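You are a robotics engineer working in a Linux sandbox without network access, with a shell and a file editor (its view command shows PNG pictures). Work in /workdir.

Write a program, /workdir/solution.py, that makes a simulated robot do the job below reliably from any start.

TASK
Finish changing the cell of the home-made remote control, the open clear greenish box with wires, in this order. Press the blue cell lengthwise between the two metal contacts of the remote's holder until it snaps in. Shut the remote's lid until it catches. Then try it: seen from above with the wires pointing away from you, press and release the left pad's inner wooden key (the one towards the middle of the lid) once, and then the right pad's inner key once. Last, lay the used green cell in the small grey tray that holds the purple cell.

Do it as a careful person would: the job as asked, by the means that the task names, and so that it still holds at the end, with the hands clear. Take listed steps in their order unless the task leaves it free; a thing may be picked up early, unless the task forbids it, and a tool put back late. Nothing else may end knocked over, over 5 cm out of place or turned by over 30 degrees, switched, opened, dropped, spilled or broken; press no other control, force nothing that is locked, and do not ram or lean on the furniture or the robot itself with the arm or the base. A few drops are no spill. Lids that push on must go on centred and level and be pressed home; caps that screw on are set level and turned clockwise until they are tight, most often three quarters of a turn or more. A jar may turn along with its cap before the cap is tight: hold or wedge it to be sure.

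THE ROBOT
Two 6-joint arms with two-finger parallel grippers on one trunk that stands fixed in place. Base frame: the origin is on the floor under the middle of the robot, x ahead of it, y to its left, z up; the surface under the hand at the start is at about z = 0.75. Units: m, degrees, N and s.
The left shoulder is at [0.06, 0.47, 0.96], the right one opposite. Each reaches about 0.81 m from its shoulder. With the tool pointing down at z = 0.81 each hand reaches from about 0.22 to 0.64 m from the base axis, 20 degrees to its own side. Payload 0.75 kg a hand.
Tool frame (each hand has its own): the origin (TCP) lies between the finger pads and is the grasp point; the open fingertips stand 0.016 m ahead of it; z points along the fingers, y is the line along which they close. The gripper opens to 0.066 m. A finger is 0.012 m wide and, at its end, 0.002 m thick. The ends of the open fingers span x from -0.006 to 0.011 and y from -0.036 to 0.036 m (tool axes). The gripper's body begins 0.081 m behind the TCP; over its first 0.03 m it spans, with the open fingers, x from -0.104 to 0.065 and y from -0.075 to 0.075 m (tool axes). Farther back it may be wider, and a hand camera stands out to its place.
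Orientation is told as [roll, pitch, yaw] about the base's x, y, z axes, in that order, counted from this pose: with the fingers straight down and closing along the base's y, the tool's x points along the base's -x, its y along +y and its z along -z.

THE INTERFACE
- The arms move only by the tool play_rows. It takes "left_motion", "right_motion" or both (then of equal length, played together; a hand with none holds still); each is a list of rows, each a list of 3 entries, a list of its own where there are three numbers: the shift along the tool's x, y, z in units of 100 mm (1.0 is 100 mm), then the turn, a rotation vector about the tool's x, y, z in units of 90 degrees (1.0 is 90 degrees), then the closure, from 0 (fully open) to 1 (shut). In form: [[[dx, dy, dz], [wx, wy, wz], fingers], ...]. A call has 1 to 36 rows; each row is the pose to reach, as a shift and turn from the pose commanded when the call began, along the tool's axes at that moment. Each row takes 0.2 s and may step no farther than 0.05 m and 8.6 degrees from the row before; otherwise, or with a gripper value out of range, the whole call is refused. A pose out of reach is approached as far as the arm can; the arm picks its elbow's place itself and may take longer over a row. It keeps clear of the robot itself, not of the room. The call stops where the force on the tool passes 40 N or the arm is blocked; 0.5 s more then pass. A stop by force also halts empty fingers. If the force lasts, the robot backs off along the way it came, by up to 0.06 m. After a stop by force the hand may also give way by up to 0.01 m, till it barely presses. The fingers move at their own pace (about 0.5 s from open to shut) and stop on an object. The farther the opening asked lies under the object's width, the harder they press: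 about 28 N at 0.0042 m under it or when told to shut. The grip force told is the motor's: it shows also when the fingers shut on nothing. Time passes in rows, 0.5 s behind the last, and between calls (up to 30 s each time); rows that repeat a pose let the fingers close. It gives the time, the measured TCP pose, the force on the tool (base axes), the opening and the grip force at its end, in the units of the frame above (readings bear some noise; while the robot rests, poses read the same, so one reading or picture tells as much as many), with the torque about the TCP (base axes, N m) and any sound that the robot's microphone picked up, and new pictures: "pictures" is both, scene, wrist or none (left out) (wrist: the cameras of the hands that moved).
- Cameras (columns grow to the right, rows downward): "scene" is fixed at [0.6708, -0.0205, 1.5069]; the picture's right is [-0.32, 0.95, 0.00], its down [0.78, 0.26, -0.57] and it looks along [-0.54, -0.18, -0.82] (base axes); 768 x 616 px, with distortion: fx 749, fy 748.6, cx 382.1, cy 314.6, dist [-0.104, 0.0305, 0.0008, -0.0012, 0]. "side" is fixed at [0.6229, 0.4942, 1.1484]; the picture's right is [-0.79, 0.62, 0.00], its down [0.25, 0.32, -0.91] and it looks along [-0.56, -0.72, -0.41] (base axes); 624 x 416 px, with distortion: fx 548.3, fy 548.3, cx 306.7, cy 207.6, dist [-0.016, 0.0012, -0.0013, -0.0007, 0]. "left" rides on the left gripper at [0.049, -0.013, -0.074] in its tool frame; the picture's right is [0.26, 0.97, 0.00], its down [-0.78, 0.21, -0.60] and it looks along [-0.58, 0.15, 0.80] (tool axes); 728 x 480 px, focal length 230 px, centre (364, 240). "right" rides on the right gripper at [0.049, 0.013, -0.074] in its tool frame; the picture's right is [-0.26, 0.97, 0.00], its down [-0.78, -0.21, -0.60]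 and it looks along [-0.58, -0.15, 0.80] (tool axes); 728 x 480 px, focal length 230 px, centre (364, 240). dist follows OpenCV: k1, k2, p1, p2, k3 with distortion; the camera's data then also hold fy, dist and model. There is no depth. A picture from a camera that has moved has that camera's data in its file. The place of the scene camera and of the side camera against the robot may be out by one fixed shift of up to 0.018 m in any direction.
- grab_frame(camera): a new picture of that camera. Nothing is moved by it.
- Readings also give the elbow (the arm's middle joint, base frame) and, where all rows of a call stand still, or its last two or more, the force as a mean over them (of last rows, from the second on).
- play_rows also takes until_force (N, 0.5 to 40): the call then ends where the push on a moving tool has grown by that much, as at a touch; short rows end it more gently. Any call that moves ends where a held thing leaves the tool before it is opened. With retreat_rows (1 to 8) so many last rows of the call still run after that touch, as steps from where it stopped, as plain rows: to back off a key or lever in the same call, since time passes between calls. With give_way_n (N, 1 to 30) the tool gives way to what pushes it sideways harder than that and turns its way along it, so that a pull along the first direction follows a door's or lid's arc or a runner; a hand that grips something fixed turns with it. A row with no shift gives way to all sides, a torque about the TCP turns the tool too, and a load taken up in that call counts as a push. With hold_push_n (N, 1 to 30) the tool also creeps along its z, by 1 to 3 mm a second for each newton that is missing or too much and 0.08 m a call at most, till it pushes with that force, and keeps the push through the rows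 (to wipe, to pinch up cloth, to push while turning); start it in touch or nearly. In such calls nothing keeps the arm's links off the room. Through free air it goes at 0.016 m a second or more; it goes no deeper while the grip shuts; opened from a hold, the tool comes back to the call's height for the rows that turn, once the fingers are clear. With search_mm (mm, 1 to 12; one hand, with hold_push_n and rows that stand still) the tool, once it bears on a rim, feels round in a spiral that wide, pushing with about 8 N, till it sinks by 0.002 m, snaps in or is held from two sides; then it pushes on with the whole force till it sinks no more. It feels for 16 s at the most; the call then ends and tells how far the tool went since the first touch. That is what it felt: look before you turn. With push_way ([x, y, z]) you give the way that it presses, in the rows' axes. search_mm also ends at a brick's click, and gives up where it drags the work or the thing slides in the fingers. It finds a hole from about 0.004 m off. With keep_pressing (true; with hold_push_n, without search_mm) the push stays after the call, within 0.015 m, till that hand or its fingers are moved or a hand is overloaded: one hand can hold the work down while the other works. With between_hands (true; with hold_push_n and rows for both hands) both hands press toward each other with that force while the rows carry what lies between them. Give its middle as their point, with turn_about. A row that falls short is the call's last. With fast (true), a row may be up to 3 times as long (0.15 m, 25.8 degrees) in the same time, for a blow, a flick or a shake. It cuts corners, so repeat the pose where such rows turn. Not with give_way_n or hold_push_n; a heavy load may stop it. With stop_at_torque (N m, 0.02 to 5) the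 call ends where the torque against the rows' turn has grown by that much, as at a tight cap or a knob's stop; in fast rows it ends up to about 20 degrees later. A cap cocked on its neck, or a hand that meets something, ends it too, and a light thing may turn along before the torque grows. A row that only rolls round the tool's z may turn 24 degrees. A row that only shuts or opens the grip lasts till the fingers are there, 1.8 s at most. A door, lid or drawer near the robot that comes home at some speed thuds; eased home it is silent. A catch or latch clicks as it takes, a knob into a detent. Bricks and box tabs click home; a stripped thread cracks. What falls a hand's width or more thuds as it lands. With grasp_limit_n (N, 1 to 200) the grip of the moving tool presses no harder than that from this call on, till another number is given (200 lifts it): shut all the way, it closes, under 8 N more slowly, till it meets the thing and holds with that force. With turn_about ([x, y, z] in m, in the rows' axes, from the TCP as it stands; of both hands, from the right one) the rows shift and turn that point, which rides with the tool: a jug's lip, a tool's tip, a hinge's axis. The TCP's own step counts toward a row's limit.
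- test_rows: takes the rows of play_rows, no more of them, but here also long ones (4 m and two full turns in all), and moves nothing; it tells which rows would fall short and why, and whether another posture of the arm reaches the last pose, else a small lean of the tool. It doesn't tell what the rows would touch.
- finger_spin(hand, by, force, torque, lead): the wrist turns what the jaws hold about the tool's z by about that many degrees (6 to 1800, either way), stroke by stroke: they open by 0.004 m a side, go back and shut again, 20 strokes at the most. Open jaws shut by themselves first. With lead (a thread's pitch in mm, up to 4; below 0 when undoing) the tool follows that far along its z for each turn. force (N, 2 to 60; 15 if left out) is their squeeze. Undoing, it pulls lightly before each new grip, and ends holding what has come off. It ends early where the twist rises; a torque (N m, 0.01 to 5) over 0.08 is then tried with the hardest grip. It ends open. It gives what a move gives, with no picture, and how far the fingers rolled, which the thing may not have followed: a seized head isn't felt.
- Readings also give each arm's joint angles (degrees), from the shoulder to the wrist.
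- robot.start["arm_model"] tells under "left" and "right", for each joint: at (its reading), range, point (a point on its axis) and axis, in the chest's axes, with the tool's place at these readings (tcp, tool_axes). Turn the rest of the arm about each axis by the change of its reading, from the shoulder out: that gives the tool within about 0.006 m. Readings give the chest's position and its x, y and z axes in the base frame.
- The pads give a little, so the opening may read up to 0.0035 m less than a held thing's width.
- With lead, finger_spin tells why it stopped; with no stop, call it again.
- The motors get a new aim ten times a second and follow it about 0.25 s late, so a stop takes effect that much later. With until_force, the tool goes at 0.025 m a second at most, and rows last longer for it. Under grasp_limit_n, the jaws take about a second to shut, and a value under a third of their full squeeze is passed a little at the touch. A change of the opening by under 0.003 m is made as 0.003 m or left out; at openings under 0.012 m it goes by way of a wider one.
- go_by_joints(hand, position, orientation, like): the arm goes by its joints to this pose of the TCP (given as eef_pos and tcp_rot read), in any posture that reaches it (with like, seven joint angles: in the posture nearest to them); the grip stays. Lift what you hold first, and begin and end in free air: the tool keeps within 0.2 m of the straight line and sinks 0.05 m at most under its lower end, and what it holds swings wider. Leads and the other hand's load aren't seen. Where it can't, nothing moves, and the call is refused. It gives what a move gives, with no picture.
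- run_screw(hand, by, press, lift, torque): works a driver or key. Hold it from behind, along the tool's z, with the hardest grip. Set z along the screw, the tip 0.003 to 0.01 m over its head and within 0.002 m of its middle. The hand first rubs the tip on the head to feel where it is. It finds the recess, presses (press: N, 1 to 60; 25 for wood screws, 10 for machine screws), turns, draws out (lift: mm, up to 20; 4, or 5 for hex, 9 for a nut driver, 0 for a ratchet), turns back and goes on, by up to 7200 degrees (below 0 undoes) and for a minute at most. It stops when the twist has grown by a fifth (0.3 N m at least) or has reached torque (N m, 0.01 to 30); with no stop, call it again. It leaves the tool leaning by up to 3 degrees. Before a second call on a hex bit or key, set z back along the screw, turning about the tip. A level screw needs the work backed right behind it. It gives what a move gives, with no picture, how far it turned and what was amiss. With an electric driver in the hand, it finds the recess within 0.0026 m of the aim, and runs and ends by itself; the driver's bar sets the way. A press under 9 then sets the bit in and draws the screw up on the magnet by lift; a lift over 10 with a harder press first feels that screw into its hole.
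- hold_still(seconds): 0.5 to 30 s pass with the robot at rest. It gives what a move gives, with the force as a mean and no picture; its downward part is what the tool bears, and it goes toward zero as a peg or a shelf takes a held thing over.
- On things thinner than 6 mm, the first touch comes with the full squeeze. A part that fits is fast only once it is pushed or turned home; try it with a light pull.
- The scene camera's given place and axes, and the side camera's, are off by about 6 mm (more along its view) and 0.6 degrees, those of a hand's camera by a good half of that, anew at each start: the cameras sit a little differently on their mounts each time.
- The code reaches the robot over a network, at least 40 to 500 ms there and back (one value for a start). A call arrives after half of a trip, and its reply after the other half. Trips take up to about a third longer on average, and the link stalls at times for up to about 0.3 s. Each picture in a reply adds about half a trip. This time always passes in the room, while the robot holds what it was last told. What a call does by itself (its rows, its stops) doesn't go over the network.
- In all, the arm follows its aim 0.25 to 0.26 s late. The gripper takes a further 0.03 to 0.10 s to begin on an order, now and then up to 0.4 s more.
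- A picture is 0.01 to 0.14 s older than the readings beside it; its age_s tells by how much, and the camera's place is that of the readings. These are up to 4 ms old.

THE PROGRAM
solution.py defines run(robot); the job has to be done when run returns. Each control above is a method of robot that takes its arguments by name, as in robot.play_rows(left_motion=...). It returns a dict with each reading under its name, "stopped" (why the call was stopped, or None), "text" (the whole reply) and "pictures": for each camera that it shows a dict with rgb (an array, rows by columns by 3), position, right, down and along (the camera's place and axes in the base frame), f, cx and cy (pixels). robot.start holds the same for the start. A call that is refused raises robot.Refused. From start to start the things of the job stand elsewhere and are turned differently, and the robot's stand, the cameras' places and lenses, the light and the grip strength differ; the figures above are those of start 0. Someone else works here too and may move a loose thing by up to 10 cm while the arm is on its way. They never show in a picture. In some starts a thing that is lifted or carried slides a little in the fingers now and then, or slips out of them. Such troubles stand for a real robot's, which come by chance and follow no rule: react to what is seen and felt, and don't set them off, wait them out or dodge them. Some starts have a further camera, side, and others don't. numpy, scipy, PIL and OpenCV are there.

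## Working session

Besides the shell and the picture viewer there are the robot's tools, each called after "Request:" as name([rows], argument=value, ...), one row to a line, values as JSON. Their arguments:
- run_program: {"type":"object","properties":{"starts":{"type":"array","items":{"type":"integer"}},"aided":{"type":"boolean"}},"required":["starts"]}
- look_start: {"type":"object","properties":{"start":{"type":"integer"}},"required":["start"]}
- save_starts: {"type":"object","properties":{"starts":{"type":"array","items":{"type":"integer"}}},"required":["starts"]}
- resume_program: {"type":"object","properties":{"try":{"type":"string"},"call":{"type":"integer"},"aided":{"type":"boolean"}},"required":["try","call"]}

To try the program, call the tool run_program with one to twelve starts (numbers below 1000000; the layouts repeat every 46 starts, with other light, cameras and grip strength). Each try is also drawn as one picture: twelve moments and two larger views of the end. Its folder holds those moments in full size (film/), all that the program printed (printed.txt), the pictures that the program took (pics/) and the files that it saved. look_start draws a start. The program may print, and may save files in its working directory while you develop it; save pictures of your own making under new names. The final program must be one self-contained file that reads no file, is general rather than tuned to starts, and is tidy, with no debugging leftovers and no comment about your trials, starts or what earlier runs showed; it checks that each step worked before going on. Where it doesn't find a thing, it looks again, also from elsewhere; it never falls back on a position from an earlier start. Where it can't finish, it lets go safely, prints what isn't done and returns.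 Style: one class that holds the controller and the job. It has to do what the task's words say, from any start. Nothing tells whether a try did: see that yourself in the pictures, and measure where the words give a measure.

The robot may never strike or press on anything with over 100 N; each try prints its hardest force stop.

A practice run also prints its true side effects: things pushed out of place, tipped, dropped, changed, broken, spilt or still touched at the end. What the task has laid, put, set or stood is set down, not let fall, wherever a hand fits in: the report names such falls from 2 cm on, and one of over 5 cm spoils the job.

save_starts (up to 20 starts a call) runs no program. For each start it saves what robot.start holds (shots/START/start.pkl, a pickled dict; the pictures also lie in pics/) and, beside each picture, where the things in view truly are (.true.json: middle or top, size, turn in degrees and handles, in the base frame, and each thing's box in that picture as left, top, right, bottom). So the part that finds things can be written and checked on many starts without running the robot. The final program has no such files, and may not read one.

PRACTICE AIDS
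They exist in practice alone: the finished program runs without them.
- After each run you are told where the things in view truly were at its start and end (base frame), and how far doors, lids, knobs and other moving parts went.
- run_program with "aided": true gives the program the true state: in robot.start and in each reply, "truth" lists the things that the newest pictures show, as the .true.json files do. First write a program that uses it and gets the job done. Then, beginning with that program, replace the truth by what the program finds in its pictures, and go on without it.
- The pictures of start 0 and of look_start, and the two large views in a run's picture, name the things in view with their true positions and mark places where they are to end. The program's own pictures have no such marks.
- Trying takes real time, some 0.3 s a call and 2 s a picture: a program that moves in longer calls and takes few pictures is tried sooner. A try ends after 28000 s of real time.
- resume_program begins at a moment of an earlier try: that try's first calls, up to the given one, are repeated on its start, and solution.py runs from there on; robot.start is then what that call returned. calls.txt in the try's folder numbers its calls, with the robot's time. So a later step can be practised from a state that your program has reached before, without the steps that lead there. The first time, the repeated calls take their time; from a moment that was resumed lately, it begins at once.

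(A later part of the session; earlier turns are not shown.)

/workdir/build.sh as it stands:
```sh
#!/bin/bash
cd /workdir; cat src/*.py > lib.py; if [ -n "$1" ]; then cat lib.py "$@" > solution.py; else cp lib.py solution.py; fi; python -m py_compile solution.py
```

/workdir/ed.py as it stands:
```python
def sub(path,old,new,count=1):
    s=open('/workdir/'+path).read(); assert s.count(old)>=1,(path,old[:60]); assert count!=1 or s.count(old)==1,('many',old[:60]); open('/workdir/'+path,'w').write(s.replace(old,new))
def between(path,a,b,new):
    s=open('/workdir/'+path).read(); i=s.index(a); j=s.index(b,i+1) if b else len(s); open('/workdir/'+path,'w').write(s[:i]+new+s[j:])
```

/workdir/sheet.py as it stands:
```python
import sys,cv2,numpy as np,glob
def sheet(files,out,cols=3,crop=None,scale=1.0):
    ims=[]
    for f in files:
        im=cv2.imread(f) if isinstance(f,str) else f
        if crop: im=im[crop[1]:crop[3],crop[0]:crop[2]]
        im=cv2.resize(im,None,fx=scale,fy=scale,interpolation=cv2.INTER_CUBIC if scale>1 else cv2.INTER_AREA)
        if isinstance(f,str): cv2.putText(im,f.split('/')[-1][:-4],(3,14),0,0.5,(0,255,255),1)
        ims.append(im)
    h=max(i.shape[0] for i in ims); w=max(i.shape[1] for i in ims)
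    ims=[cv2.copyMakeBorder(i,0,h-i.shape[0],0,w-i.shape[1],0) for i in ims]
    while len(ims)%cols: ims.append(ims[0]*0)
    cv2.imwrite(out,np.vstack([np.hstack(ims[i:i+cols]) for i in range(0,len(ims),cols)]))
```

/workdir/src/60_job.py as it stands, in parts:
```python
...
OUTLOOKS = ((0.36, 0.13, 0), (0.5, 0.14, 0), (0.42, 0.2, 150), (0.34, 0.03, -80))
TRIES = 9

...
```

```bash
cd /workdir; sed -n 421,820p src/60_job.py
```

```text
        for left in range(5, -1, -1):
            gap = max(LOOSE_GAP, arm.opening + LEAST_CHANGE)
            self.set_gap(arm, gap)
            if arm.opening > gap + 0.001:
                self.set_gap(arm, arm.opening + LEAST_CHANGE)
            if self.comes_free(arm) or not left:
                break
            self.set_gap(arm, 0)
            self.move(arm, leaned(arm, arm.at @ rigid((0, 0, -0.003)), stretch(arm, arm.at)), pace=0.004)
        self.rise(arm, 0.05)

    def let_go(self, arm, gap):
        self.give_up_cell(arm)
        self.set_gap(arm, gap)
        self.move(arm, leaned(arm, arm.at @ rigid((0, 0, -0.008)), stretch(arm, arm.at)), pace=0.004)
        self.rise(arm, 0.05)

    def lower(self, arm, name, shift=np.eye(4)):
        """Brings the held cell to its berth in the remote or the tray, shifted so in its own frame."""
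        berth, obstacles, grip = BERTHS[name], self.obstacles(), inv(arm.held.cell)
        (cost, roll), target = min(((easiest_roll(arm, self.places[name] @ place, grip, berth.gap, obstacles), place @ shift)
                                    for place in berth.places), key=lambda one: one[0])
        spare = max(0, berth.floor - fingertips(holding(target, grip, roll), arm.opening)[:, 2].min())

        def goal(lift):
            aside = rigid(np.multiply(berth.lead, lift > 0.02) + np.array([0, 0, spare]))
            pose = self.places[name] @ aside @ holding(target, rigid((0, 0, lift)) @ inv(arm.held.cell), roll)
            if lift < 0.02 and strain(arm, pose) > cost + 25:
                raise RuntimeError(f'{NAMES[name]} has moved out of reach for this grip')
            return leaned(arm, pose, about=arm.held.cell[:3, 3])

        self.approach(arm, name, goal, berth.lifts, berth.tolerance)

    def insert(self, arm):
        """Feels for a contact with the dipped end of the held cell, then levels the cell and leaves it between the contacts.

        The end nearer to the shoulder is dipped, so that levelling takes the arm outward.
        """
        higher = 0.0005
        for leeway in mm(1.9, 2.3, 2.7, 3.1, 3.6, 4.5):
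            way = np.sign(carry(inv(self.places['remote']), arm.shoulder)[0])
            self.lower(arm, 'remote', rigid((-way * 0.005, 0, higher), (0, way * DIP, 0)))
            grip = arm.held.cell
            cell = met = self.feel_for_contact(arm, grip, way)
            past = way * (met[0, 3] - SEAT[0]) - 0.0012
            if abs(past) > leeway:
                higher -= 0.0013 * np.sign(past)
                continue
            for again in range(3):
                guided = cell[2, 3] - over_rails(inv(self.places['remote']) @ arm.at, arm.opening) < GUIDED_HEIGHT
                slide = way * 0.0025 if guided else met[0, 3] - way * 0.0005 - cell[0, 3]
                cell = self.shift_cell(arm, grip, slide, LAID_HEIGHT, cell[2, 0] + way * 0.015)
                room = over_rails(inv(self.places['remote']) @ arm.at, arm.opening)
                spare, beyond = min(cell[2, 3] - LAID_HEIGHT, room), way * (cell[0, 3] - met[0, 3])
                laid = spare < 0.0018 or (again and cell[2, 3] < met[2, 3] - 0.0015)
                aside = abs(cell[1, 3] - SEAT[1])
                if abs(cell[2, 0]) < 0.06 and room > -0.001 and laid and aside < 0.003 and -0.0025 < beyond < 0.0008:
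                    break
            if spare < 0.0045 and aside < 0.0035 and -0.0027 < beyond < leeway / 2:
                if cell[2, 3] < self.highest_release:
                    return self.leave_in_remote(arm)
                self.highest_release += 0.0008
                raise RuntimeError('the blue cell sits too high in the fingers to be let go')
        raise RuntimeError('the blue cell did not go between the contacts')

    def feel_for_contact(self, arm, grip, way):
        """Swings the held cell along the holder by steps till the remote stops it or goes along; gives its pose there."""
        cell = first = inv(self.places['remote']) @ arm.at @ grip
        step = gained = 0.0035
        while gained > 0.4 * step and way * (cell[0, 3] - SEAT[0]) < 0.006:
            before, cell = cell, self.shift_cell(arm, grip, way * step, first[2, 3], -way * step / arm.hand)
            gained = way * (cell[0, 3] - before[0, 3])
        return cell

    def shift_cell(self, arm, grip, slide, height, turn):
        """Slides the held cell along the holder, lowers it to a height and turns it; gives its new pose in the remote."""
        hand = inv(self.places['remote']) @ arm.at
        middle = carry(hand, grip[:3, 3])
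        goal = rigid((slide, 0.6 * (SEAT[1] - middle[1]), 0)) @ turned(hand, (0, turn, 0), middle)
        drop = min(middle[2] - height, over_rails(goal, arm.opening))
        goal = self.places['remote'] @ rigid((0, 0, -drop)) @ goal
        span = np.clip(stretch(arm, goal), stretch(arm, arm.at), FULL_STRETCH)
        self.follow(arm, fine_way(arm, arm.at, goal, span, 0.0015, np.inf))
        return inv(self.track(arm, 'remote')) @ arm.at @ grip

    def free_spot(self, first, second):
        """A bare place on the table that both arms reach well; the first one looks for it."""
        outlook = tool_pose((0.31, 0.07 * first.side + 0.05 * second.side, 1.0), (0, 0, 0))
        self.travel(first, reachable(first, outlook), OPEN_GAP)
        points, seen, taken = bare_table(self.look(first))
        room = cKDTree(np.vstack([points[taken | ~seen], self.obstacles()])[:, :2]).query(points[:, :2])[0]
        far = np.max([norm(points[:, :2] - arm.shoulder[:2], axis=1) for arm in (first, second)], axis=0)
        cost = (np.maximum(0, 0.055 - room) / 0.01) ** 2 + (np.maximum(0, far - 0.54) / 0.03) ** 2
        cost += (np.maximum(0, 0.3 - points[:, 0]) / 0.02) ** 2 + norm(points - outlook[:3, 3], axis=1)
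        return points[cost.argmin()]

    def set_down(self, arm, place):
        """Lays the held cell on the table."""
        grip = inv(arm.held.cell if arm.held.firm else arm.held.first)
        roll = easiest_roll(arm, place, grip, PICK_GAP, self.obstacles())[1]
        above, near, down = (reachable(arm, rigid((0, 0, lift)) @ holding(place, grip, roll), MOST_STRETCH)
                             for lift in (CARRY_HEIGHT, 0.012, -0.003))
        self.travel(arm, above)
        self.look(arm)
        self.move(arm, near, pace=0.008)
        self.play(arm, [pose_of(arm, q) for q in aims_for(arm, way_between(arm, arm.at, down, 0.003) + [down])[0]])
        self.let_go(arm, PICK_GAP)

    def fetch(self, colour, name):
        """Takes up a cell with a grip that suits its berth too; where none does, it is laid down in between. Gives the arm."""
        berths = [self.places[name] @ place for place in BERTHS[name].places]
        here = self.awkwardness([self.places[colour]], self.pick_gap(colour))
        there = self.awkwardness(berths, BERTHS[name].gap)
        if (here + there).min() > here.min() + there.min() + 2.5:
            first, second = self.arms[here.min(1).argmin()], self.arms[there.min(1).argmin()]
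            spot = self.free_spot(first, second)
            swing = np.subtract(*(np.arctan2(*(point - second.shoulder)[1::-1]) for point in (spot, berths[0][:3, 3])))
            axis = carry(rigid(turn=(0, 0, swing)), berths[0][:3, 0] * (1, 1, 0))
            spot = level_cell((*spot[:2], self.places[colour][2, 3]), axis)
            self.set_down(self.pick(colour, here + self.awkwardness([spot], PICK_GAP)), spot)
            here = self.awkwardness([self.places[colour]], PICK_GAP)
        return self.pick(colour, here + there)

    def cell_in(self, arm, colour, name):
        """The cell's pose in the frame of the remote or the tray, both taken from the hand's last picture."""
        if not self.find(arm.view, colour):
            self.missing.add(colour)
            self.loaded &= colour != 'blue'
            raise RuntimeError(f'{NAMES[colour]} is not in {NAMES[name]}')
        return inv(self.places[name]) @ self.places[colour]

    # ------------------------------------------------------------ making room

    def clear_leads(self, name):
        """Looks at the remote or the tray and takes off the leads that lie in the way; gives the arm that looked."""
        for aside in (*CLEARINGS[name].asides, None):
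            arm = self.inspect(name)
            crossings = leads_over(arm.view, self.places[name], CLEARINGS[name].ridges)
            if len(crossings) < 2 or aside is None:
                return arm
            self.pull_lead(name, crossings, aside)

    def pull_lead(self, name, crossings, aside):
        """Pinches a lead between its crossings and leaves it at a place beside the thing, on the side where it lay."""
        clearing = CLEARINGS[name]
        middle = (crossings.min(0) + crossings.max(0)) / 2
        way = unit(middle - clearing.source)
        across = np.cross((0, 0, 1), way)
        spread = max(np.ptp(crossings @ across), clearing.least_spread)
        widest = min(spread + 0.022, clearing.gap)
        grip = (middle - clearing.inward * spread * way) * (1, 1, 0) + (0, 0, clearing.height)
        aside = aside * (np.sign(middle[0]), 1, 1)
        arm, side = self.handiest(name, [grip, aside], across)

        def goal(lift, gap=widest):
            pose = leaned(arm, self.places[name] @ tip_at(grip + (0, 0, lift), side))
            low = fingertips(inv(self.places[name]) @ pose, gap)[:, 2].min()
            return rigid((clearing.height + lift - low) * self.places[name][:3, 2]) @ pose

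        for higher in mm(0, 1.5):
            self.approach(arm, name, goal, mm(60, 30, 12, 0) + higher, mm(4, 4, 1), widest)
            for gap in np.linspace(widest, 0.008, 4)[1:]:
                self.follow(arm, fine_way(arm, arm.at, goal(higher, gap), stretch(arm, arm.at), 0.004), gap)
            self.set_gap(arm, 0)
            shift, pinch = (self.places[name][:3, :3] @ (aside - grip)) * (1, 1, 0), arm.at
            free = name == 'tray' or self.comes_free(arm)
            if free:
                self.move(arm, *(leaned(arm, rigid(share * shift + (0, 0, lift)) @ pinch)
                                 for share, lift in ((0, 0.02), (0.3, 0.035), (0.8, 0.035), (1, 0.008))), pace=0.006)
            self.set_gap(arm, 0.02)
            self.rise(arm, HOVER)
            if free:
                return

    def uncover_cell(self):
        """Looks at the blue cell, and draws the remote forward while its lid is in the way; gives the arm that looked."""
        for left in range(2, -1, -1):
            arm, cell = self.inspect('blue'), self.places['blue']
            under = self.pick_gap('blue') == PICK_GAP and norm((cell[:3, 3] - self.lid_middle())[:2]) < 0.07
            if not (left and under and self.awkwardness([cell], PICK_GAP).min() > 3):
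                return arm
            arm, side = self.handiest('remote', [SEAT])

            def goal(lift, ahead=0.0):
                return leaned(arm, self.places['remote'] @ tip_at(SEAT + (0, ahead, lift - 0.003), side))

            self.approach(arm, 'remote', goal, (0.06, 0.03, 0.012, 0), mm(5, 3, 2), 0)
            self.move(arm, goal(0, 0.035), goal(0, 0.03), pace=0.004)
            self.rise(arm, HOVER)
            self.inspect('remote')

    # ------------------------------------------------------------ the steps of the job

    def load_cell(self):
        arm = self.clear_leads('remote')
        if not self.loaded and 'snap' not in self.heard:
            self.find_plus_end(self.uncover_cell())
            arm = self.fetch('blue', 'remote')
            self.insert(arm)
        for force in (12, 17, 22, 22, 25, None):
            if 'snap' in self.heard:
                return
            cell = self.measure_cell(arm)
            if not on_holder(cell) or not force or (force > 22 and is_seated(cell)):
                break
            arm = self.press_cell(cell, force)
        if not is_seated(cell):
            self.loaded = False
            raise RuntimeError('the blue cell did not snap in' if on_holder(cell) else 'the blue cell lies askew on the holder')

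    def measure_cell(self, arm):
        """The blue cell's pose in the remote, from two pictures taken side by side."""
        views, side = [], (np.sign(self.places['remote'][:3, 0] @ arm.at[:3, 0]), 0, 0)
        for aside in mm(4, 54):
            pose = self.places['remote'] @ frame(SEAT + (0, aside, 0), (0, 0, -1), side) @ rigid(-IN_SIGHT)
            self.travel(arm, reachable(arm, pose, about=IN_SIGHT), 0 if views else 0.025)
            place = self.track(arm, 'remote')
            views.append(SimpleNamespace(**{**vars(arm.view), 'pose': inv(place) @ arm.view.pose}))
            if len(views) == 1:
                cell = self.cell_in(arm, 'blue', 'remote')
        sight = cell[:3, 3] - views[0].pose[:3, 3]
        cell[:3, 3] += sight * (SEAT[2] + 0.004 - cell[2, 3]) / sight[2]
        return fit_cell(views, 'blue', cell, (0.003, 0.003, 0.006, 0.2, 0.05))[0]

    def press_cell(self, cell, force):
        """Presses the cell down with the fingers a little apart, towards its raised end; gives the arm.

        An end that lies on top of a contact is shoved off it.
        """
        slope = cell[2, 0] * np.sign(cell[0, 0])
        seat = rigid(SEAT + (np.clip(0.2 * slope, -0.014, 0.014), 0, 0))
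        grips = [rigid((0, 0, GRIP_DEPTH + 0.006)) @ grip for grip in GRIPS if abs(carry(grip, TIP)[0]) < 0.005]
        costs = self.awkwardness([self.places['remote'] @ seat], PRESS_GAP, grips)
        costs += [[0.5 * arm.parked + 0.1 * norm(rotvec(inv(arm.at) @ self.places['remote'] @ grip)) for grip in grips]
                  for arm in self.arms]
        index, choice = np.unravel_index(costs.argmin(), costs.shape)
        arm, grip = self.arms[index], grips[choice]
        roll = easiest_roll(arm, self.places['remote'] @ seat, grip, PRESS_GAP, self.obstacles())[1]

        def goal(lift):
            return leaned(arm, self.places['remote'] @ rigid((0, 0, lift)) @ holding(seat, grip, roll), PRESS_STRETCH)

        self.approach(arm, 'remote', goal, (0.035, 0.022, 0.013), mm(4, 1.5, 4), PRESS_GAP)
        self.push(arm, goal(0), force, -np.sign(slope) * (force + 6) * (abs(slope) > 0.13))
        return arm

    def shut_lid(self):
        if self.lid == LID_OPEN:
            self.clear_leads('remote')
        else:
            self.gauge_lid()
        arm, side = self.handiest('remote', [lid_point(LID_OPEN, 0.06, 0.01), CATCH])
        if self.lid == LID_OPEN:
            self.raise_lid(arm, side)
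        if self.lid > 0.1:
            self.swing_lid(arm, side)
        for force in (10, 16, 22):
            heard = self.press_lid(arm, side, force)
            self.lid = 0.0
            if 'click' in heard:
                self.rise(arm, 0.06)
                self.track(arm, 'remote')
                return
        raise RuntimeError('the lid did not catch')

    def gauge_lid(self):
        """Looks from above how far a lid that was moved stands open."""
        place, (arm, side) = self.places['remote'], self.handiest('remote', [(0, 0, 0)])
        self.travel(arm, reachable(arm, tip_at((*place[:2, 3], TABLE + HOVER), place[:3, :3] @ side)), OPEN_GAP)
        view = self.look(arm)
        self.lid = max(LID_STAGES, key=lambda lid: self.find_model(view, 'remote', place, lid)[1])
        self.inspect('remote')

    def raise_lid(self, arm, side):
        """Stands the lid up between both fingers, since a push from behind would only slide the light remote along."""
        end = self.places['remote'] @ lid_pose(np.radians(80)) @ tip_at(HINGE + mm(2, 36, 3), side, (0, -1, 0))
        hand = inv(self.places['remote']) @ leaned(arm, end, PRESS_STRETCH)
        forward = hand[:3, 1] * np.sign(hand[1, 1])

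        def straddle(angle, lift=0.0):
            inner, outer = lid_point(angle, 0.036, 0.002), lid_point(angle, LID_DEPTH, LID_THICKNESS)
            gap = (inner - outer) @ forward
            point = inner - gap / 2 * forward - lift * hand[:3, 2] + 0.008 * hand[0, 2] * np.array([1, 0, 0])
            return leaned(arm, self.places['remote'] @ tip_at(point, hand[:3, 0], hand[:3, 2])), max(gap, LID_THICKNESS) + 0.004

        self.approach(arm, 'remote', lambda lift: straddle(LID_OPEN, lift)[0], (0.065, 0.035, 0), mm(4, 5, 5), 0.052)
        for angle in np.linspace(LID_OPEN, np.arctan2(-hand[2, 2], -hand[1, 2]), 6):
            pose, gap = straddle(angle)
            self.move(arm, pose, pace=0.004, gap=gap)
        self.lid = LID_STAGES[-1]
        self.set_gap(arm, 0.035)
        self.rise(arm, HOVER)

    def swing_lid(self, arm, side):
        """Pushes the lid along its arc with the shut fingers."""
        def behind(angle, lift=0.0):
            point = lid_point(np.radians(angle), 0.06, 0.01) + (0, 0, lift)
            return leaned(arm, self.places['remote'] @ tip_at(point, side), PRESS_STRETCH)

        start = self.track(arm, 'remote')
        self.move(arm, behind(135, 0.055), gap=0)
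        self.move(arm, behind(135), pace=0.012)
        for first, last in ((125, 75), (68, 45), (38, 14)):
            self.move(arm, *(behind(angle) for angle in np.linspace(first, last, 5)), pace=0.006)
            self.lid = np.radians(last)
            if norm(self.track(arm, 'remote')[:3, 3] - start[:3, 3]) > 0.02:
                self.lid = LID_OPEN
                raise RuntimeError('the remote slid along instead of shutting')
        self.lid = np.radians(5)

    def press_lid(self, arm, side, force):
        """Presses the lid over its catch with the shut fingers; gives what was heard."""
        def goal(lift):
            pose = leaned(arm, self.places['remote'] @ tip_at(CATCH + (0, 0, lift), side), PRESS_STRETCH)
            return rigid(carry(pose, TIP) - lowest_tip(pose, 0)) @ pose

        self.approach(arm, 'remote', goal, (0.04, 0.022, 0.011), mm(2.5, 2.5, 5), 0)
        return self.push(arm, goal(0), force)

    def try_key(self, pad):
        """Presses a pad's inner key, never again once it has clicked.

        The arm's tremor would switch the key twice, so one finger is braced on the lid and the other rocked onto the key.
        """
        earlier = self.heard_before.setdefault(pad, len(self.heard))
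        if 'click' in self.heard[earlier:]:
            return
        if 'remote' in self.missing:
            self.inspect('remote')
        arm, planned = self.handiest('remote', list(INNER_KEYS.values()))[0], self.places['remote']
        gap, poses = easiest_rocking(arm, planned, INNER_KEYS[pad])

        def goal(lift):
            if norm(self.places['remote'][:3, 3] - planned[:3, 3]) > 0.02:
                raise RuntimeError('the remote has moved')
            return self.places['remote'] @ rigid((0, 0, lift)) @ poses[0]

        self.approach(arm, 'remote', goal, (0.03, 0.009), mm(2.5, 2.5, 3), gap)
        if 'click' not in self.heard[earlier:]:
            self.rock(arm, [self.places['remote'] @ pose for pose in poses], 10)
        if 'click' not in self.heard[earlier:]:
            raise RuntimeError('the key did not click')
        if self.heard[earlier:].count('click') > 2:
            print(f"The {pad} pad's key has switched more than once.")

    def store_cell(self):
        self.clear_leads('tray')
        self.inspect('green')
        arm = self.fetch('green', 'tray')
        self.lower(arm, 'tray')
        self.let_go(arm, LOOSE_GAP)
        self.set_gap(arm, OPEN_GAP)
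        self.track(arm, 'tray')
        if any(np.abs(self.cell_in(arm, 'green', 'tray')[:3, 3]) > mm(18, 30, 19)):
            raise RuntimeError('the green cell does not lie in the tray')

    def prepare(self):
        for arm in self.arms:
            self.take_over(arm)
            self.calibrate(arm)
            self.park(arm)

    def recover(self):
        """Lays down what is still held and lifts the hands."""
        for arm in self.arms:
            if arm.held and arm.opening > 0.009:
                self.set_down(arm, self.rests[arm.held.colour])
            arm.held = None
            self.rise(arm, HOVER)

    def attempt(self, step):
        """Tries a step several times; gives the last setback if it never worked."""
        for again in range(TRIES):
            try:
                if again:
                    self.recover()
                return step()
            except (RuntimeError, ValueError, LookupError, cv2.error, self.robot.Refused) as error:
                setback = str(error)
                print(f'Setback: {setback}.')
        return setback

    def run(self):
        steps = [('get the arms ready', self.prepare),
                 ('press the blue cell into the holder', self.load_cell),
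                 ('shut the lid', self.shut_lid),
                 ("press the left pad's inner key", lambda: self.try_key('left')),
                 ("press the right pad's inner key", lambda: self.try_key('right')),
                 ('lay the green cell in the tray', self.store_cell)]
        while steps and self.attempt(steps[0][1]) is None:
            steps.pop(0)
        self.attempt(self.recover)
        for arm in self.arms:
            self.attempt(lambda: self.park(arm))
        print('Not done: ' + '; '.join(name for name, _ in steps) + '.' if steps else 'The job is done.')


def run(robot):
    CellChange(robot).run()
```

```bash
cd /workdir; cat show.py; grep -n -i "setback" runs/081_start491/log.txt runs/081_start445/log.txt | head -20; python show.py 081_start491 35 38 49
```

```text
from lib import *
import pickle,sys,glob
from sheet import sheet
np.set_printoptions(precision=1,suppress=True,linewidth=200)
def load(run):
    L=pickle.load(open((glob.glob(f'runs/{run}/log.pkl') or glob.glob(f'runs/{run}*/log.pkl'))[0],'rb'))
    for v in L['pics']:
        if v.rgb.ndim<3: v.rgb=cv2.imdecode(v.rgb,-1); v.free=cv2.imdecode(v.free,-1)
        v.rgb=v.rgb.astype(np.float32); v.free=v.free.astype(np.float32)
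    return L
def pic(v,crop=None,k=2,cell=True,pts=None):
    x0,y0,x1,y1=crop or (0,0,*v.rgb.shape[1::-1]); x0=max(x0,0); y0=max(y0,0)
    im=cv2.resize(np.ascontiguousarray(v.rgb[y0:y1,x0:x1,::-1]).astype(np.uint8),None,fx=k,fy=k,interpolation=cv2.INTER_CUBIC)
    P=[]
    if cell:
        for C in [c for n,c in getattr(v,'found',{}).items() if n in HUES]+([v.tool@v.inhand] if hasattr(v,'inhand') else []): P+=list(cell_outline(v,inv(v.pose)@C)[0])
        for n,T in getattr(v,'found',{}).items():
            if n not in HUES: P+=list(project(v,carry(inv(v.pose)@T,mm(*rim_of(-49.4,47.9,-36.9,32.6,14)) if n=='remote' else mm(*rim_of(-42,42,-37,37,14)))))
    if pts is not None: P+=list(project(v,carry(inv(v.pose),pts)))
    for p in P:
        ok=sample(v.free,p[None])[0]>.99
        cv2.circle(im,tuple(((p-[x0,y0]+.5)*k-.5).round().astype(int).tolist()),1,(0,255,255) if ok else (0,0,255),-1)
    cv2.putText(im,f'{v.n} {v.tag}',(3,14),0,.5,(255,255,255),1)
    return im
if __name__=='__main__':
    P=load(sys.argv[1])['pics']; ns=[int(a) for a in sys.argv[2:]]
    sheet([pic(P[n],(130,40,600,400) if P[n].cam in HANDS else None,1.1 if P[n].cam in HANDS else .66) for n in ns],'v/a.png',min(3,len(ns)))
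runs/081_start491/log.txt:69:SETBACK 190.0 RuntimeError('the blue cell is not where it was')
runs/081_start491/log.txt:79:SETBACK 203.1 RuntimeError('the blue cell is not where it was')
runs/081_start491/log.txt:105:SETBACK 248.6 RuntimeError('the blue cell is not where it was')grep: runs/081_start445/log.txt: No such file or directory
```

View /workdir/v/a.png

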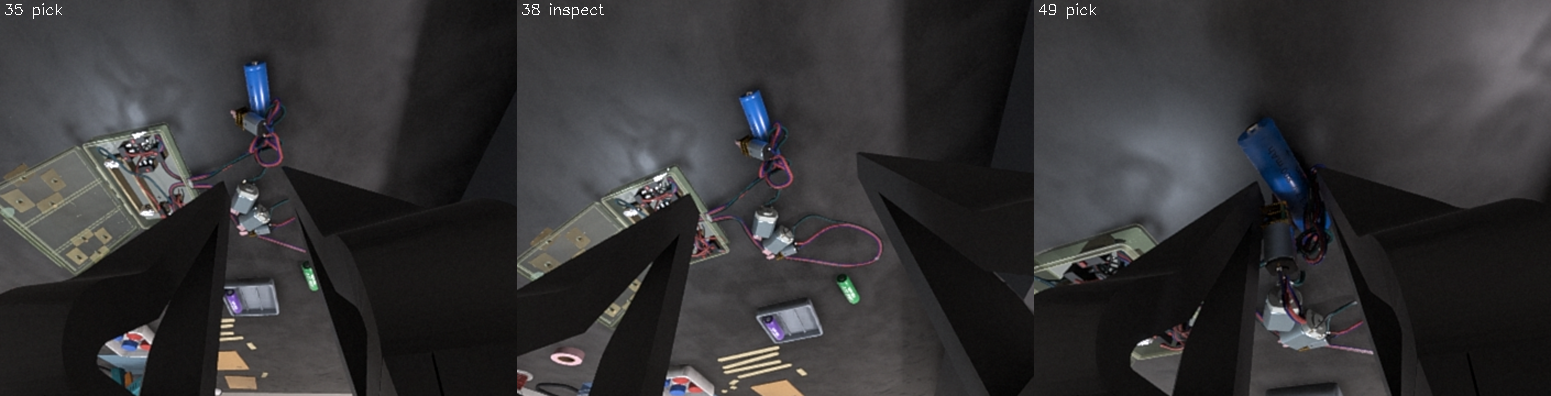

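```bash
cd /workdir; python - <<'E'
from ed import sub
sub('src/60_job.py','TRIES = 9','TRIES = 12')
E
./build.sh; wc solution.py; grep -n "open(\|pickle\|truth\|import " solution.py; awk 'length>132' solution.py | wc -l; python -m pyflakes solution.py 2>/dev/null; cp solution.py old/clean_082.py
```

```text
 1752 11755 92602 solution.py
1:from colorsys import rgb_to_hsv
2:from itertools import cycle, islice
3:from types import SimpleNamespace
5:import cv2
6:import numpy as np
7:from scipy.ndimage import map_coordinates, uniform_filter1d
8:from scipy.spatial import ConvexHull, cKDTree
9:from scipy.spatial.transform import Rotation
0
```

Request:
run_program(starts=[40,41,42,43,44,45])

```text
start 40: the program ran to its end; ended at 332 s after 205 calls; force stops 0; side effects: none; picture: runs/082_start40/film.png
truly, at the start (base frame, m): remote control middle [0.508, 0.126, 0.76], turned -102.0 degrees; remote control lid middle [0.448, 0.139, 0.792], turned to 120.2 degrees (shut 0.0, open 125.0); left pad inner key middle [0.444, 0.158, 0.795], slid to -0.0 (shut 0.0, open 0.002); right pad inner key middle [0.435, 0.119, 0.797], slid to -0.0 (shut 0.0, open 0.002); lithium cell middle [0.299, 0.059, 0.757], turned -120.0 degrees; cell tray top [0.39, 0.15, 0.753], turned -90.0 degrees; left pad forward key middle [0.44, 0.173, 0.808], slid to -0.0 (shut 0.0, open 0.002); left pad outer key middle [0.449, 0.185, 0.797], slid to -0.0 (shut 0.0, open 0.002); left pad reverse key middle [0.453, 0.17, 0.785], slid to -0.0 (shut 0.0, open 0.002); right pad forward key middle [0.426, 0.108, 0.809], slid to -0.0 (shut 0.0, open 0.002); craft stick middle [0.497, 0.262, 0.751], turned -80.0 degrees; craft stick middle [0.49, 0.235, 0.751], turned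 -87.0 degrees; craft stick middle [0.504, 0.289, 0.751], turned -87.0 degrees; craft stick middle [0.49, 0.316, 0.751], turned -82.0 degrees; craft stick offcut middle [0.425, 0.352, 0.751], turned 10.0 degrees; lithium cell middle [0.414, 0.15, 0.761], turned -89.0 degrees
truly, at the end (base frame, m): remote control middle [0.512, 0.135, 0.76], turned -103.0 degrees; remote control lid middle [0.51, 0.136, 0.77], turned to -0.0 degrees (shut 0.0, open 125.0); left pad inner key middle [0.521, 0.151, 0.775], slid to -0.0 (shut 0.0, open 0.002); right pad inner key middle [0.513, 0.112, 0.775], slid to -0.0 (shut 0.0, open 0.002); lithium cell middle [0.389, 0.149, 0.761], turned 92.0 degrees; cell tray top [0.39, 0.15, 0.753], turned -90.0 degrees; craft stick offcut middle [0.425, 0.352, 0.751], turned 10.0 degrees; spare motor middle [0.435, -0.36, 0.758], turned -30.0 degrees; spare motor middle [0.44, -0.46, 0.758], turned -110.0 degrees; craft stick offcut middle [0.425, 0.55, 0.751], turned -18.0 degrees; solder coil middle [0.49, -0.39, 0.754], turned -90.0 degrees; cardboard plate middle [0.5, 0.44, 0.751], turned -86.0 degrees; craft stick middle [0.49, 0.316, 0.751], turned -82.0 degrees; craft stick middle [0.504, 0.289, 0.751], turned -87.0 degrees; craft stick middle [0.497, 0.262, 0.751], turned -80.0 degrees; pliers middle [0.454, -0.632, 0.756], turned -78.0 degrees
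truly, parts that move: remote control lid turns from 0 (shut) to 125 (open) degrees: 120.2 at the start, -0 to 121.7 on the way, -0 at the end; left pad inner key slides from 0 (shut) to 2 (open) mm: -0 at the start, -0 to 1.5 on the way, -0 at the end; right pad inner key slides from 0 (shut) to 2 (open) mm: -0 at the start, -0 to 1.5 on the way, -0 at the end; left pad forward key slides from 0 (shut) to 2 (open) mm: -0 at the start, -0 to -0 on the way, -0 at the end; left pad outer key slides from 0 (shut) to 2 (open) mm: -0 at the start, -0 to -0 on the way, -0 at the end; left pad reverse key slides from 0 (shut) to 2 (open) mm: -0 at the start, -0 to -0 on the way, -0 at the end; right pad forward key slides from 0 (shut) to 2 (open) mm: -0 at the start, -0 to -0 on the way, -0 at the end; right pad outer key slides from 0 (shut) to 2 (open) mm: -0 at the start, -0 to -0 on the way, -0 at the end
The job is done.

start 41: the program ran to its end; ended at 269 s after 194 calls; force stops 0; side effects: none; picture: runs/082_start41/film.png
truly, at the start (base frame, m): remote control middle [0.4, -0.012, 0.76], turned 175.0 degrees; remote control lid middle [0.406, 0.049, 0.792], turned to 120.3 degrees (shut 0.0, open 125.0); left pad inner key middle [0.424, 0.055, 0.795], slid to -0.0 (shut 0.0, open 0.002); right pad inner key middle [0.384, 0.06, 0.797], slid to -0.0 (shut 0.0, open 0.002); lithium cell middle [0.325, 0.072, 0.757], turned -82.0 degrees; cell tray top [0.39, 0.15, 0.753], turned -90.0 degrees; right pad forward key middle [0.372, 0.068, 0.809], slid to -0.0 (shut 0.0, open 0.002); right pad outer key middle [0.359, 0.061, 0.796], slid to -0.0 (shut 0.0, open 0.002); right pad reverse key middle [0.372, 0.054, 0.785], slid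 to -0.0 (shut 0.0, open 0.002); lithium cell middle [0.35, -0.12, 0.757], turned -90.0 degrees; left pad forward key middle [0.438, 0.061, 0.808], slid to -0.0 (shut 0.0, open 0.002); far small motor middle [0.391, -0.101, 0.758], turned 99.0 degrees; far small motor flag middle [0.386, -0.102, 0.758], turned to 0.9 degrees (shut 0.0, open 360.0); blue and red wire middle [0.36, -0.12, 0.753]; green and black wire middle [0.361, -0.118, 0.753]; far gear motor flag middle [0.419, -0.116, 0.755], turned to -0.0 degrees (shut 0.0, open 360.0)
truly, at the end (base frame, m): remote control middle [0.398, -0.02, 0.76], turned 177.0 degrees; remote control lid middle [0.399, -0.018, 0.77], turned to -0.0 degrees (shut 0.0, open 125.0); left pad inner key middle [0.416, -0.026, 0.775], slid to -0.0 (shut 0.0, open 0.002); right pad inner key middle [0.375, -0.025, 0.775], slid to -0.0 (shut 0.0, open 0.002); lithium cell middle [0.389, 0.152, 0.761], turned -90.0 degrees; cell tray top [0.39, 0.15, 0.753], turned -90.0 degrees; spare motor middle [0.44, -0.46, 0.758], turned -110.0 degrees; spare motor middle [0.435, -0.36, 0.758], turned -30.0 degrees; craft stick offcut middle [0.425, 0.352, 0.751], turned 10.0 degrees; solder coil middle [0.49, -0.39, 0.754], turned -90.0 degrees; cardboard plate middle [0.5, 0.44, 0.751], turned -86.0 degrees; craft stick middle [0.49, 0.316, 0.751], turned -82.0 degrees; craft stick middle [0.504, 0.289, 0.751], turned -87.0 degrees; pliers middle [0.454, -0.632, 0.756], turned -78.0 degrees; craft stick middle [0.497, 0.262, 0.751], turned -80.0 degrees; craft stick middle [0.49, 0.235, 0.751], turned -87.0 degrees
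truly, parts that move: remote control lid turns from 0 (shut) to 125 (open) degrees: 120.3 at the start, -0 to 123.3 on the way, -0 at the end; left pad inner key slides from 0 (shut) to 2 (open) mm: -0 at the start, -0 to 1.5 on the way, -0 at the end; right pad inner key slides from 0 (shut) to 2 (open) mm: -0 at the start, -0 to 1.5 on the way, -0 at the end; right pad forward key slides from 0 (shut) to 2 (open) mm: -0 at the start, -0 to -0 on the way, -0 at the end; right pad outer key slides from 0 (shut) to 2 (open) mm: -0 at the start, -0 to -0 on the way, -0 at the end; right pad reverse key slides from 0 (shut) to 2 (open) mm: -0 at the start, -0 to -0 on the way, -0 at the end; left pad forward key slides from 0 (shut) to 2 (open) mm: -0 at the start, -0 to -0 on the way, -0 at the end; far small motor flag turns from 0 (shut) to 360 (open) degrees: 0.9 at the start, 0.9 to 0.9 on the way, 0.9 at the end
The job is done.

start 42: the program ran to its end; ended at 205 s after 159 calls; force stops 0; side effects: none; picture: runs/082_start42/film.png
truly, at the start (base frame, m): remote control middle [0.387, -0.102, 0.761], turned 15.0 degrees; remote control lid middle [0.402, -0.163, 0.791], turned to 121.0 degrees (shut 0.0, open 125.0); left pad inner key middle [0.388, -0.175, 0.794], slid to -0.0 (shut 0.0, open 0.002); right pad inner key middle [0.427, -0.165, 0.795], slid to -0.0 (shut 0.0, open 0.002); lithium cell middle [0.243, 0.081, 0.757], turned -110.0 degrees; cell tray top [0.34, 0.1, 0.753], turned -90.0 degrees; lithium cell middle [0.364, 0.1, 0.761], turned -89.0 degrees; cell tray middle [0.34, 0.1, 0.757], turned -90.0 degrees; craft stick middle [0.44, 0.185, 0.751], turned -87.0 degrees; left pad forward key middle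 [0.377, -0.186, 0.806], slid to -0.0 (shut 0.0, open 0.002); far gear motor middle [0.39, 0.004, 0.755], turned -175.0 degrees; blue and red wire middle [0.437, 0.003, 0.754]; green and black wire middle [0.435, 0.002, 0.753]; blue and red wire middle [0.445, -0.003, 0.757]; green and black wire middle [0.443, -0.002, 0.756]; far small motor middle [0.374, -0.01, 0.758], turned -166.0 degrees
truly, at the end (base frame, m): remote control middle [0.381, -0.099, 0.76], turned 11.0 degrees; remote control lid middle [0.38, -0.1, 0.77], turned to -0.0 degrees (shut 0.0, open 125.0); left pad inner key middle [0.362, -0.097, 0.775], slid to -0.0 (shut 0.0, open 0.002); right pad inner key middle [0.401, -0.088, 0.775], slid to -0.0 (shut 0.0, open 0.002); lithium cell middle [0.336, 0.102, 0.761], turned -90.0 degrees; cell tray top [0.34, 0.1, 0.753], turned -90.0 degrees; spare motor middle [0.385, -0.41, 0.758], turned -30.0 degrees; spare motor middle [0.39, -0.51, 0.758], turned -110.0 degrees; solder coil middle [0.44, -0.44, 0.754], turned -90.0 degrees; cardboard plate middle [0.45, 0.39, 0.751], turned -86.0 degrees; cardboard plate middle [0.45, 0.57, 0.751], turned -97.0 degrees; brass tip cleaner middle [0.525, -0.415, 0.761], turned -90.0 degrees; craft stick offcut middle [0.525, 0.485, 0.751], turned -75.0 degrees; craft stick middle [0.44, 0.185, 0.751], turned -87.0 degrees; pliers middle [0.404, -0.682, 0.756], turned -78.0 degrees; soldering iron stand middle [0.574, -0.499, 0.774], turned -82.0 degrees
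truly, parts that move: remote control lid turns from 0 (shut) to 125 (open) degrees: 121 at the start, -0 to 123.5 on the way, -0 at the end; left pad inner key slides from 0 (shut) to 2 (open) mm: -0 at the start, -0 to 1.5 on the way, -0 at the end; right pad inner key slides from 0 (shut) to 2 (open) mm: -0 at the start, -0 to 1.5 on the way, -0 at the end; left pad forward key slides from 0 (shut) to 2 (open) mm: -0 at the start, -0 to -0 on the way, -0 at the end; left pad outer key slides from 0 (shut) to 2 (open) mm: -0 at the start, -0 to -0 on the way, -0 at the end; right pad forward key slides from 0 (shut) to 2 (open) mm: -0 at the start, -0 to -0 on the way, -0 at the end; left pad reverse key slides from 0 (shut) to 2 (open) mm: -0 at the start, -0 to -0 on the way, -0 at the end; right pad outer key slides from 0 (shut) to 2 (open) mm: -0 at the start, -0 to -0 on the way, -0 at the end
The job is done.

start 43: the program ran to its end; ended at 255 s after 163 calls; force stops 0; side effects: none; picture: runs/082_start43/film.png
truly, at the start (base frame, m): remote control middle [0.356, -0.015, 0.764], turned 59.0 degrees; remote control lid middle [0.413, -0.049, 0.787], turned to 125.0 degrees (shut 0.0, open 125.0); left pad inner key middle [0.411, -0.068, 0.788], slid to -0.0 (shut 0.0, open 0.002); right pad inner key middle [0.432, -0.034, 0.79], slid to -0.0 (shut 0.0, open 0.002); lithium cell middle [0.247, 0.123, 0.757], turned 34.0 degrees; cell tray top [0.34, 0.15, 0.753], turned -90.0 degrees; left pad forward key middle [0.412, -0.085, 0.799], slid to -0.0 (shut 0.0, open 0.002); left pad outer key middle [0.398, -0.093, 0.79], slid to -0.0 (shut 0.0, open 0.002); left pad reverse key middle [0.397, -0.076, 0.779], slid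 to -0.0 (shut 0.0, open 0.002); right pad forward key middle [0.447, -0.028, 0.8], slid to -0.0 (shut 0.0, open 0.002); right pad outer key middle [0.445, -0.012, 0.789], slid to -0.0 (shut 0.0, open 0.002); right pad reverse key middle [0.431, -0.019, 0.779], slid to -0.0 (shut 0.0, open 0.002); lithium cell middle [0.3, -0.12, 0.757], turned -90.0 degrees; lithium cell middle [0.364, 0.15, 0.761], turned -89.0 degrees; blue and red wire middle [0.365, 0.036, 0.758]; green and black wire middle [0.363, 0.037, 0.758]
truly, at the end (base frame, m): remote control middle [0.344, -0.017, 0.762], turned 49.0 degrees; remote control lid middle [0.344, -0.019, 0.773], turned to -0.0 degrees (shut 0.0, open 125.0); left pad inner key middle [0.328, -0.028, 0.777], slid to -0.0 (shut 0.0, open 0.002); right pad inner key middle [0.353, 0.003, 0.779], slid to -0.0 (shut 0.0, open 0.002); lithium cell middle [0.342, 0.149, 0.761], turned 91.0 degrees; cell tray top [0.34, 0.15, 0.753], turned -90.0 degrees; spare motor middle [0.39, -0.46, 0.758], turned -110.0 degrees; spare motor middle [0.385, -0.36, 0.758], turned -30.0 degrees; craft stick offcut middle [0.375, 0.352, 0.751], turned 10.0 degrees; solder coil middle [0.44, -0.39, 0.754], turned -90.0 degrees; cardboard plate middle [0.45, 0.44, 0.751], turned -86.0 degrees; craft stick middle [0.44, 0.316, 0.751], turned -82.0 degrees; craft stick middle [0.454, 0.289, 0.751], turned -87.0 degrees; craft stick middle [0.447, 0.262, 0.751], turned -80.0 degrees; brass tip cleaner middle [0.525, -0.365, 0.761], turned -90.0 degrees; pliers middle [0.405, -0.632, 0.756], turned -78.0 degrees
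truly, parts that move: remote control lid turns from 0 (shut) to 125 (open) degrees: 125 at the start, -0 to 125 on the way, -0 at the end; left pad inner key slides from 0 (shut) to 2 (open) mm: -0 at the start, -0 to 1.5 on the way, -0 at the end; right pad inner key slides from 0 (shut) to 2 (open) mm: -0 at the start, -0 to 1.5 on the way, -0 at the end; left pad forward key slides from 0 (shut) to 2 (open) mm: -0 at the start, -0 to -0 on the way, -0 at the end; left pad outer key slides from 0 (shut) to 2 (open) mm: -0 at the start, -0 to -0 on the way, -0 at the end; left pad reverse key slides from 0 (shut) to 2 (open) mm: -0 at the start, -0 to -0 on the way, -0 at the end; right pad forward key slides from 0 (shut) to 2 (open) mm: -0 at the start, -0 to -0 on the way, -0 at the end; right pad outer key slides from 0 (shut) to 2 (open) mm: -0 at the start, -0 to -0 on the way, -0 at the end
The job is done.

start 44: the program ran to its end; ended at 215 s after 155 calls; force stops 0; side effects: none; picture: runs/082_start44/film.png
truly, at the start (base frame, m): remote control middle [0.387, -0.03, 0.76], turned 138.0 degrees; remote control lid middle [0.428, 0.015, 0.792], turned to 120.2 degrees (shut 0.0, open 125.0); left pad inner key middle [0.447, 0.009, 0.795], slid to -0.0 (shut 0.0, open 0.002); right pad inner key middle [0.417, 0.037, 0.797], slid to -0.0 (shut 0.0, open 0.002); lithium cell middle [0.244, 0.051, 0.757], turned -106.0 degrees; cell tray top [0.34, 0.1, 0.753], turned -90.0 degrees; far small motor middle [0.317, -0.091, 0.758], turned -43.0 degrees; far small motor flag middle [0.32, -0.087, 0.758], turned to -0.0 degrees (shut 0.0, open 360.0); left pad forward key middle [0.461, 0.006, 0.808], slid to -0.0 (shut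 0.0, open 0.002); left pad outer key middle [0.468, -0.009, 0.797], slid to -0.0 (shut 0.0, open 0.002); lithium cell middle [0.3, -0.17, 0.757], turned -90.0 degrees; left pad reverse key middle [0.453, -0.005, 0.785], slid to -0.0 (shut 0.0, open 0.002); far gear motor flag middle [0.313, -0.07, 0.755], turned to -0.0 degrees (shut 0.0, open 360.0); far gear motor middle [0.296, -0.084, 0.755], turned -51.0 degrees; green and black wire middle [0.289, -0.089, 0.754]; blue and red wire middle [0.287, -0.091, 0.753]
truly, at the end (base frame, m): remote control middle [0.385, -0.04, 0.76], turned 136.0 degrees; remote control lid middle [0.386, -0.04, 0.77], turned to -0.0 degrees (shut 0.0, open 125.0); left pad inner key middle [0.395, -0.057, 0.775], slid to -0.0 (shut 0.0, open 0.002); right pad inner key middle [0.364, -0.03, 0.775], slid to -0.0 (shut 0.0, open 0.002); lithium cell middle [0.337, 0.103, 0.761], turned -90.0 degrees; cell tray top [0.34, 0.1, 0.753], turned -90.0 degrees; spare motor middle [0.385, -0.41, 0.758], turned -30.0 degrees; craft stick offcut middle [0.375, 0.5, 0.751], turned -18.0 degrees; spare motor middle [0.39, -0.51, 0.758], turned -110.0 degrees; craft stick offcut middle [0.375, 0.302, 0.751], turned 10.0 degrees; solder coil middle [0.44, -0.44, 0.754], turned -90.0 degrees; cardboard plate middle [0.45, 0.39, 0.751], turned -86.0 degrees; craft stick middle [0.44, 0.266, 0.751], turned -82.0 degrees; cardboard plate middle [0.45, 0.57, 0.751], turned -97.0 degrees; brass tip cleaner middle [0.525, -0.415, 0.761], turned -90.0 degrees; craft stick offcut middle [0.525, 0.485, 0.751], turned -75.0 degrees
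truly, parts that move: remote control lid turns from 0 (shut) to 125 (open) degrees: 120.2 at the start, -0 to 121.8 on the way, -0 at the end; left pad inner key slides from 0 (shut) to 2 (open) mm: -0 at the start, -0 to 1.5 on the way, -0 at the end; right pad inner key slides from 0 (shut) to 2 (open) mm: -0 at the start, -0 to 1.5 on the way, -0 at the end; far small motor flag turns from 0 (shut) to 360 (open) degrees: -0 at the start, -0 to 29186.5 on the way, 29186.5 at the end; left pad forward key slides from 0 (shut) to 2 (open) mm: -0 at the start, -0 to -0 on the way, -0 at the end; left pad outer key slides from 0 (shut) to 2 (open) mm: -0 at the start, -0 to -0 on the way, -0 at the end; left pad reverse key slides from 0 (shut) to 2 (open) mm: -0 at the start, -0 to -0 on the way, -0 at the end; far gear motor flag turns from 0 (shut) to 360 (open) degrees: -0 at the start, -0 to -0 on the way, -0 at the end
The job is done.

start 45: the program ran to its end; ended at 276 s after 192 calls; force stops 0; side effects: none; picture: runs/082_start45/film.png
truly, at the start (base frame, m): remote control middle [0.52, 0.083, 0.76], turned -174.0 degrees; remote control lid middle [0.515, 0.144, 0.792], turned to 120.2 degrees (shut 0.0, open 125.0); left pad inner key middle [0.531, 0.153, 0.795], slid to -0.0 (shut 0.0, open 0.002); right pad inner key middle [0.491, 0.15, 0.797], slid to -0.0 (shut 0.0, open 0.002); lithium cell middle [0.329, 0.077, 0.757], turned 149.0 degrees; cell tray top [0.39, 0.15, 0.753], turned -90.0 degrees; lithium cell middle [0.35, -0.12, 0.757], turned -90.0 degrees; near gear motor middle [0.435, 0.027, 0.755], turned 27.0 degrees; near gear motor flag middle [0.426, 0.047, 0.755], turned to 0.0 degrees (shut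 0.0, open 360.0); near small motor middle [0.455, 0.033, 0.758], turned 9.0 degrees; near small motor flag middle [0.454, 0.038, 0.758], turned to -0.0 degrees (shut 0.0, open 360.0); right pad forward key middle [0.477, 0.155, 0.809], slid to -0.0 (shut 0.0, open 0.002); blue and red wire middle [0.485, -0.065, 0.753]; green and black wire middle [0.486, -0.066, 0.753]; right pad outer key middle [0.466, 0.147, 0.796], slid to -0.0 (shut 0.0, open 0.002); green and black wire middle [0.499, -0.03, 0.754]
truly, at the end (base frame, m): remote control middle [0.502, 0.081, 0.76], turned -171.0 degrees; remote control lid middle [0.503, 0.083, 0.77], turned to -0.0 degrees (shut 0.0, open 125.0); left pad inner key middle [0.521, 0.079, 0.775], slid to -0.0 (shut 0.0, open 0.002); right pad inner key middle [0.481, 0.071, 0.775], slid to -0.0 (shut 0.0, open 0.002); lithium cell middle [0.387, 0.153, 0.761], turned 89.0 degrees; cell tray top [0.39, 0.15, 0.753], turned -90.0 degrees; craft stick offcut middle [0.425, 0.352, 0.751], turned 10.0 degrees; spare motor middle [0.44, -0.46, 0.758], turned -110.0 degrees; spare motor middle [0.435, -0.36, 0.758], turned -30.0 degrees; craft stick offcut middle [0.425, 0.55, 0.751], turned -18.0 degrees; solder coil middle [0.49, -0.39, 0.754], turned -90.0 degrees; cardboard plate middle [0.5, 0.44, 0.751], turned -86.0 degrees; craft stick middle [0.49, 0.316, 0.751], turned -82.0 degrees; craft stick middle [0.504, 0.289, 0.751], turned -87.0 degrees; craft stick middle [0.497, 0.262, 0.751], turned -80.0 degrees; pliers middle [0.454, -0.632, 0.756], turned -78.0 degrees
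truly, parts that move: remote control lid turns from 0 (shut) to 125 (open) degrees: 120.2 at the start, -0 to 122.8 on the way, -0 at the end; left pad inner key slides from 0 (shut) to 2 (open) mm: -0 at the start, -0 to 1.5 on the way, -0 at the end; right pad inner key slides from 0 (shut) to 2 (open) mm: -0 at the start, -0 to 1.5 on the way, -0 at the end; near gear motor flag turns from 0 (shut) to 360 (open) degrees: 0 at the start, 0 to 0 on the way, 0 at the end; near small motor flag turns from 0 (shut) to 360 (open) degrees: -0 at the start, -0 to 48194.9 on the way, 48194.9 at the end; right pad forward key slides from 0 (shut) to 2 (open) mm: -0 at the start, -0 to -0 on the way, -0 at the end; right pad outer key slides from 0 (shut) to 2 (open) mm: -0 at the start, -0 to -0 on the way, -0 at the end; far gear motor flag turns from 0 (shut) to 360 (open) degrees: -0 at the start, -0 to -0 on the way, -0 at the end
The job is done.
```

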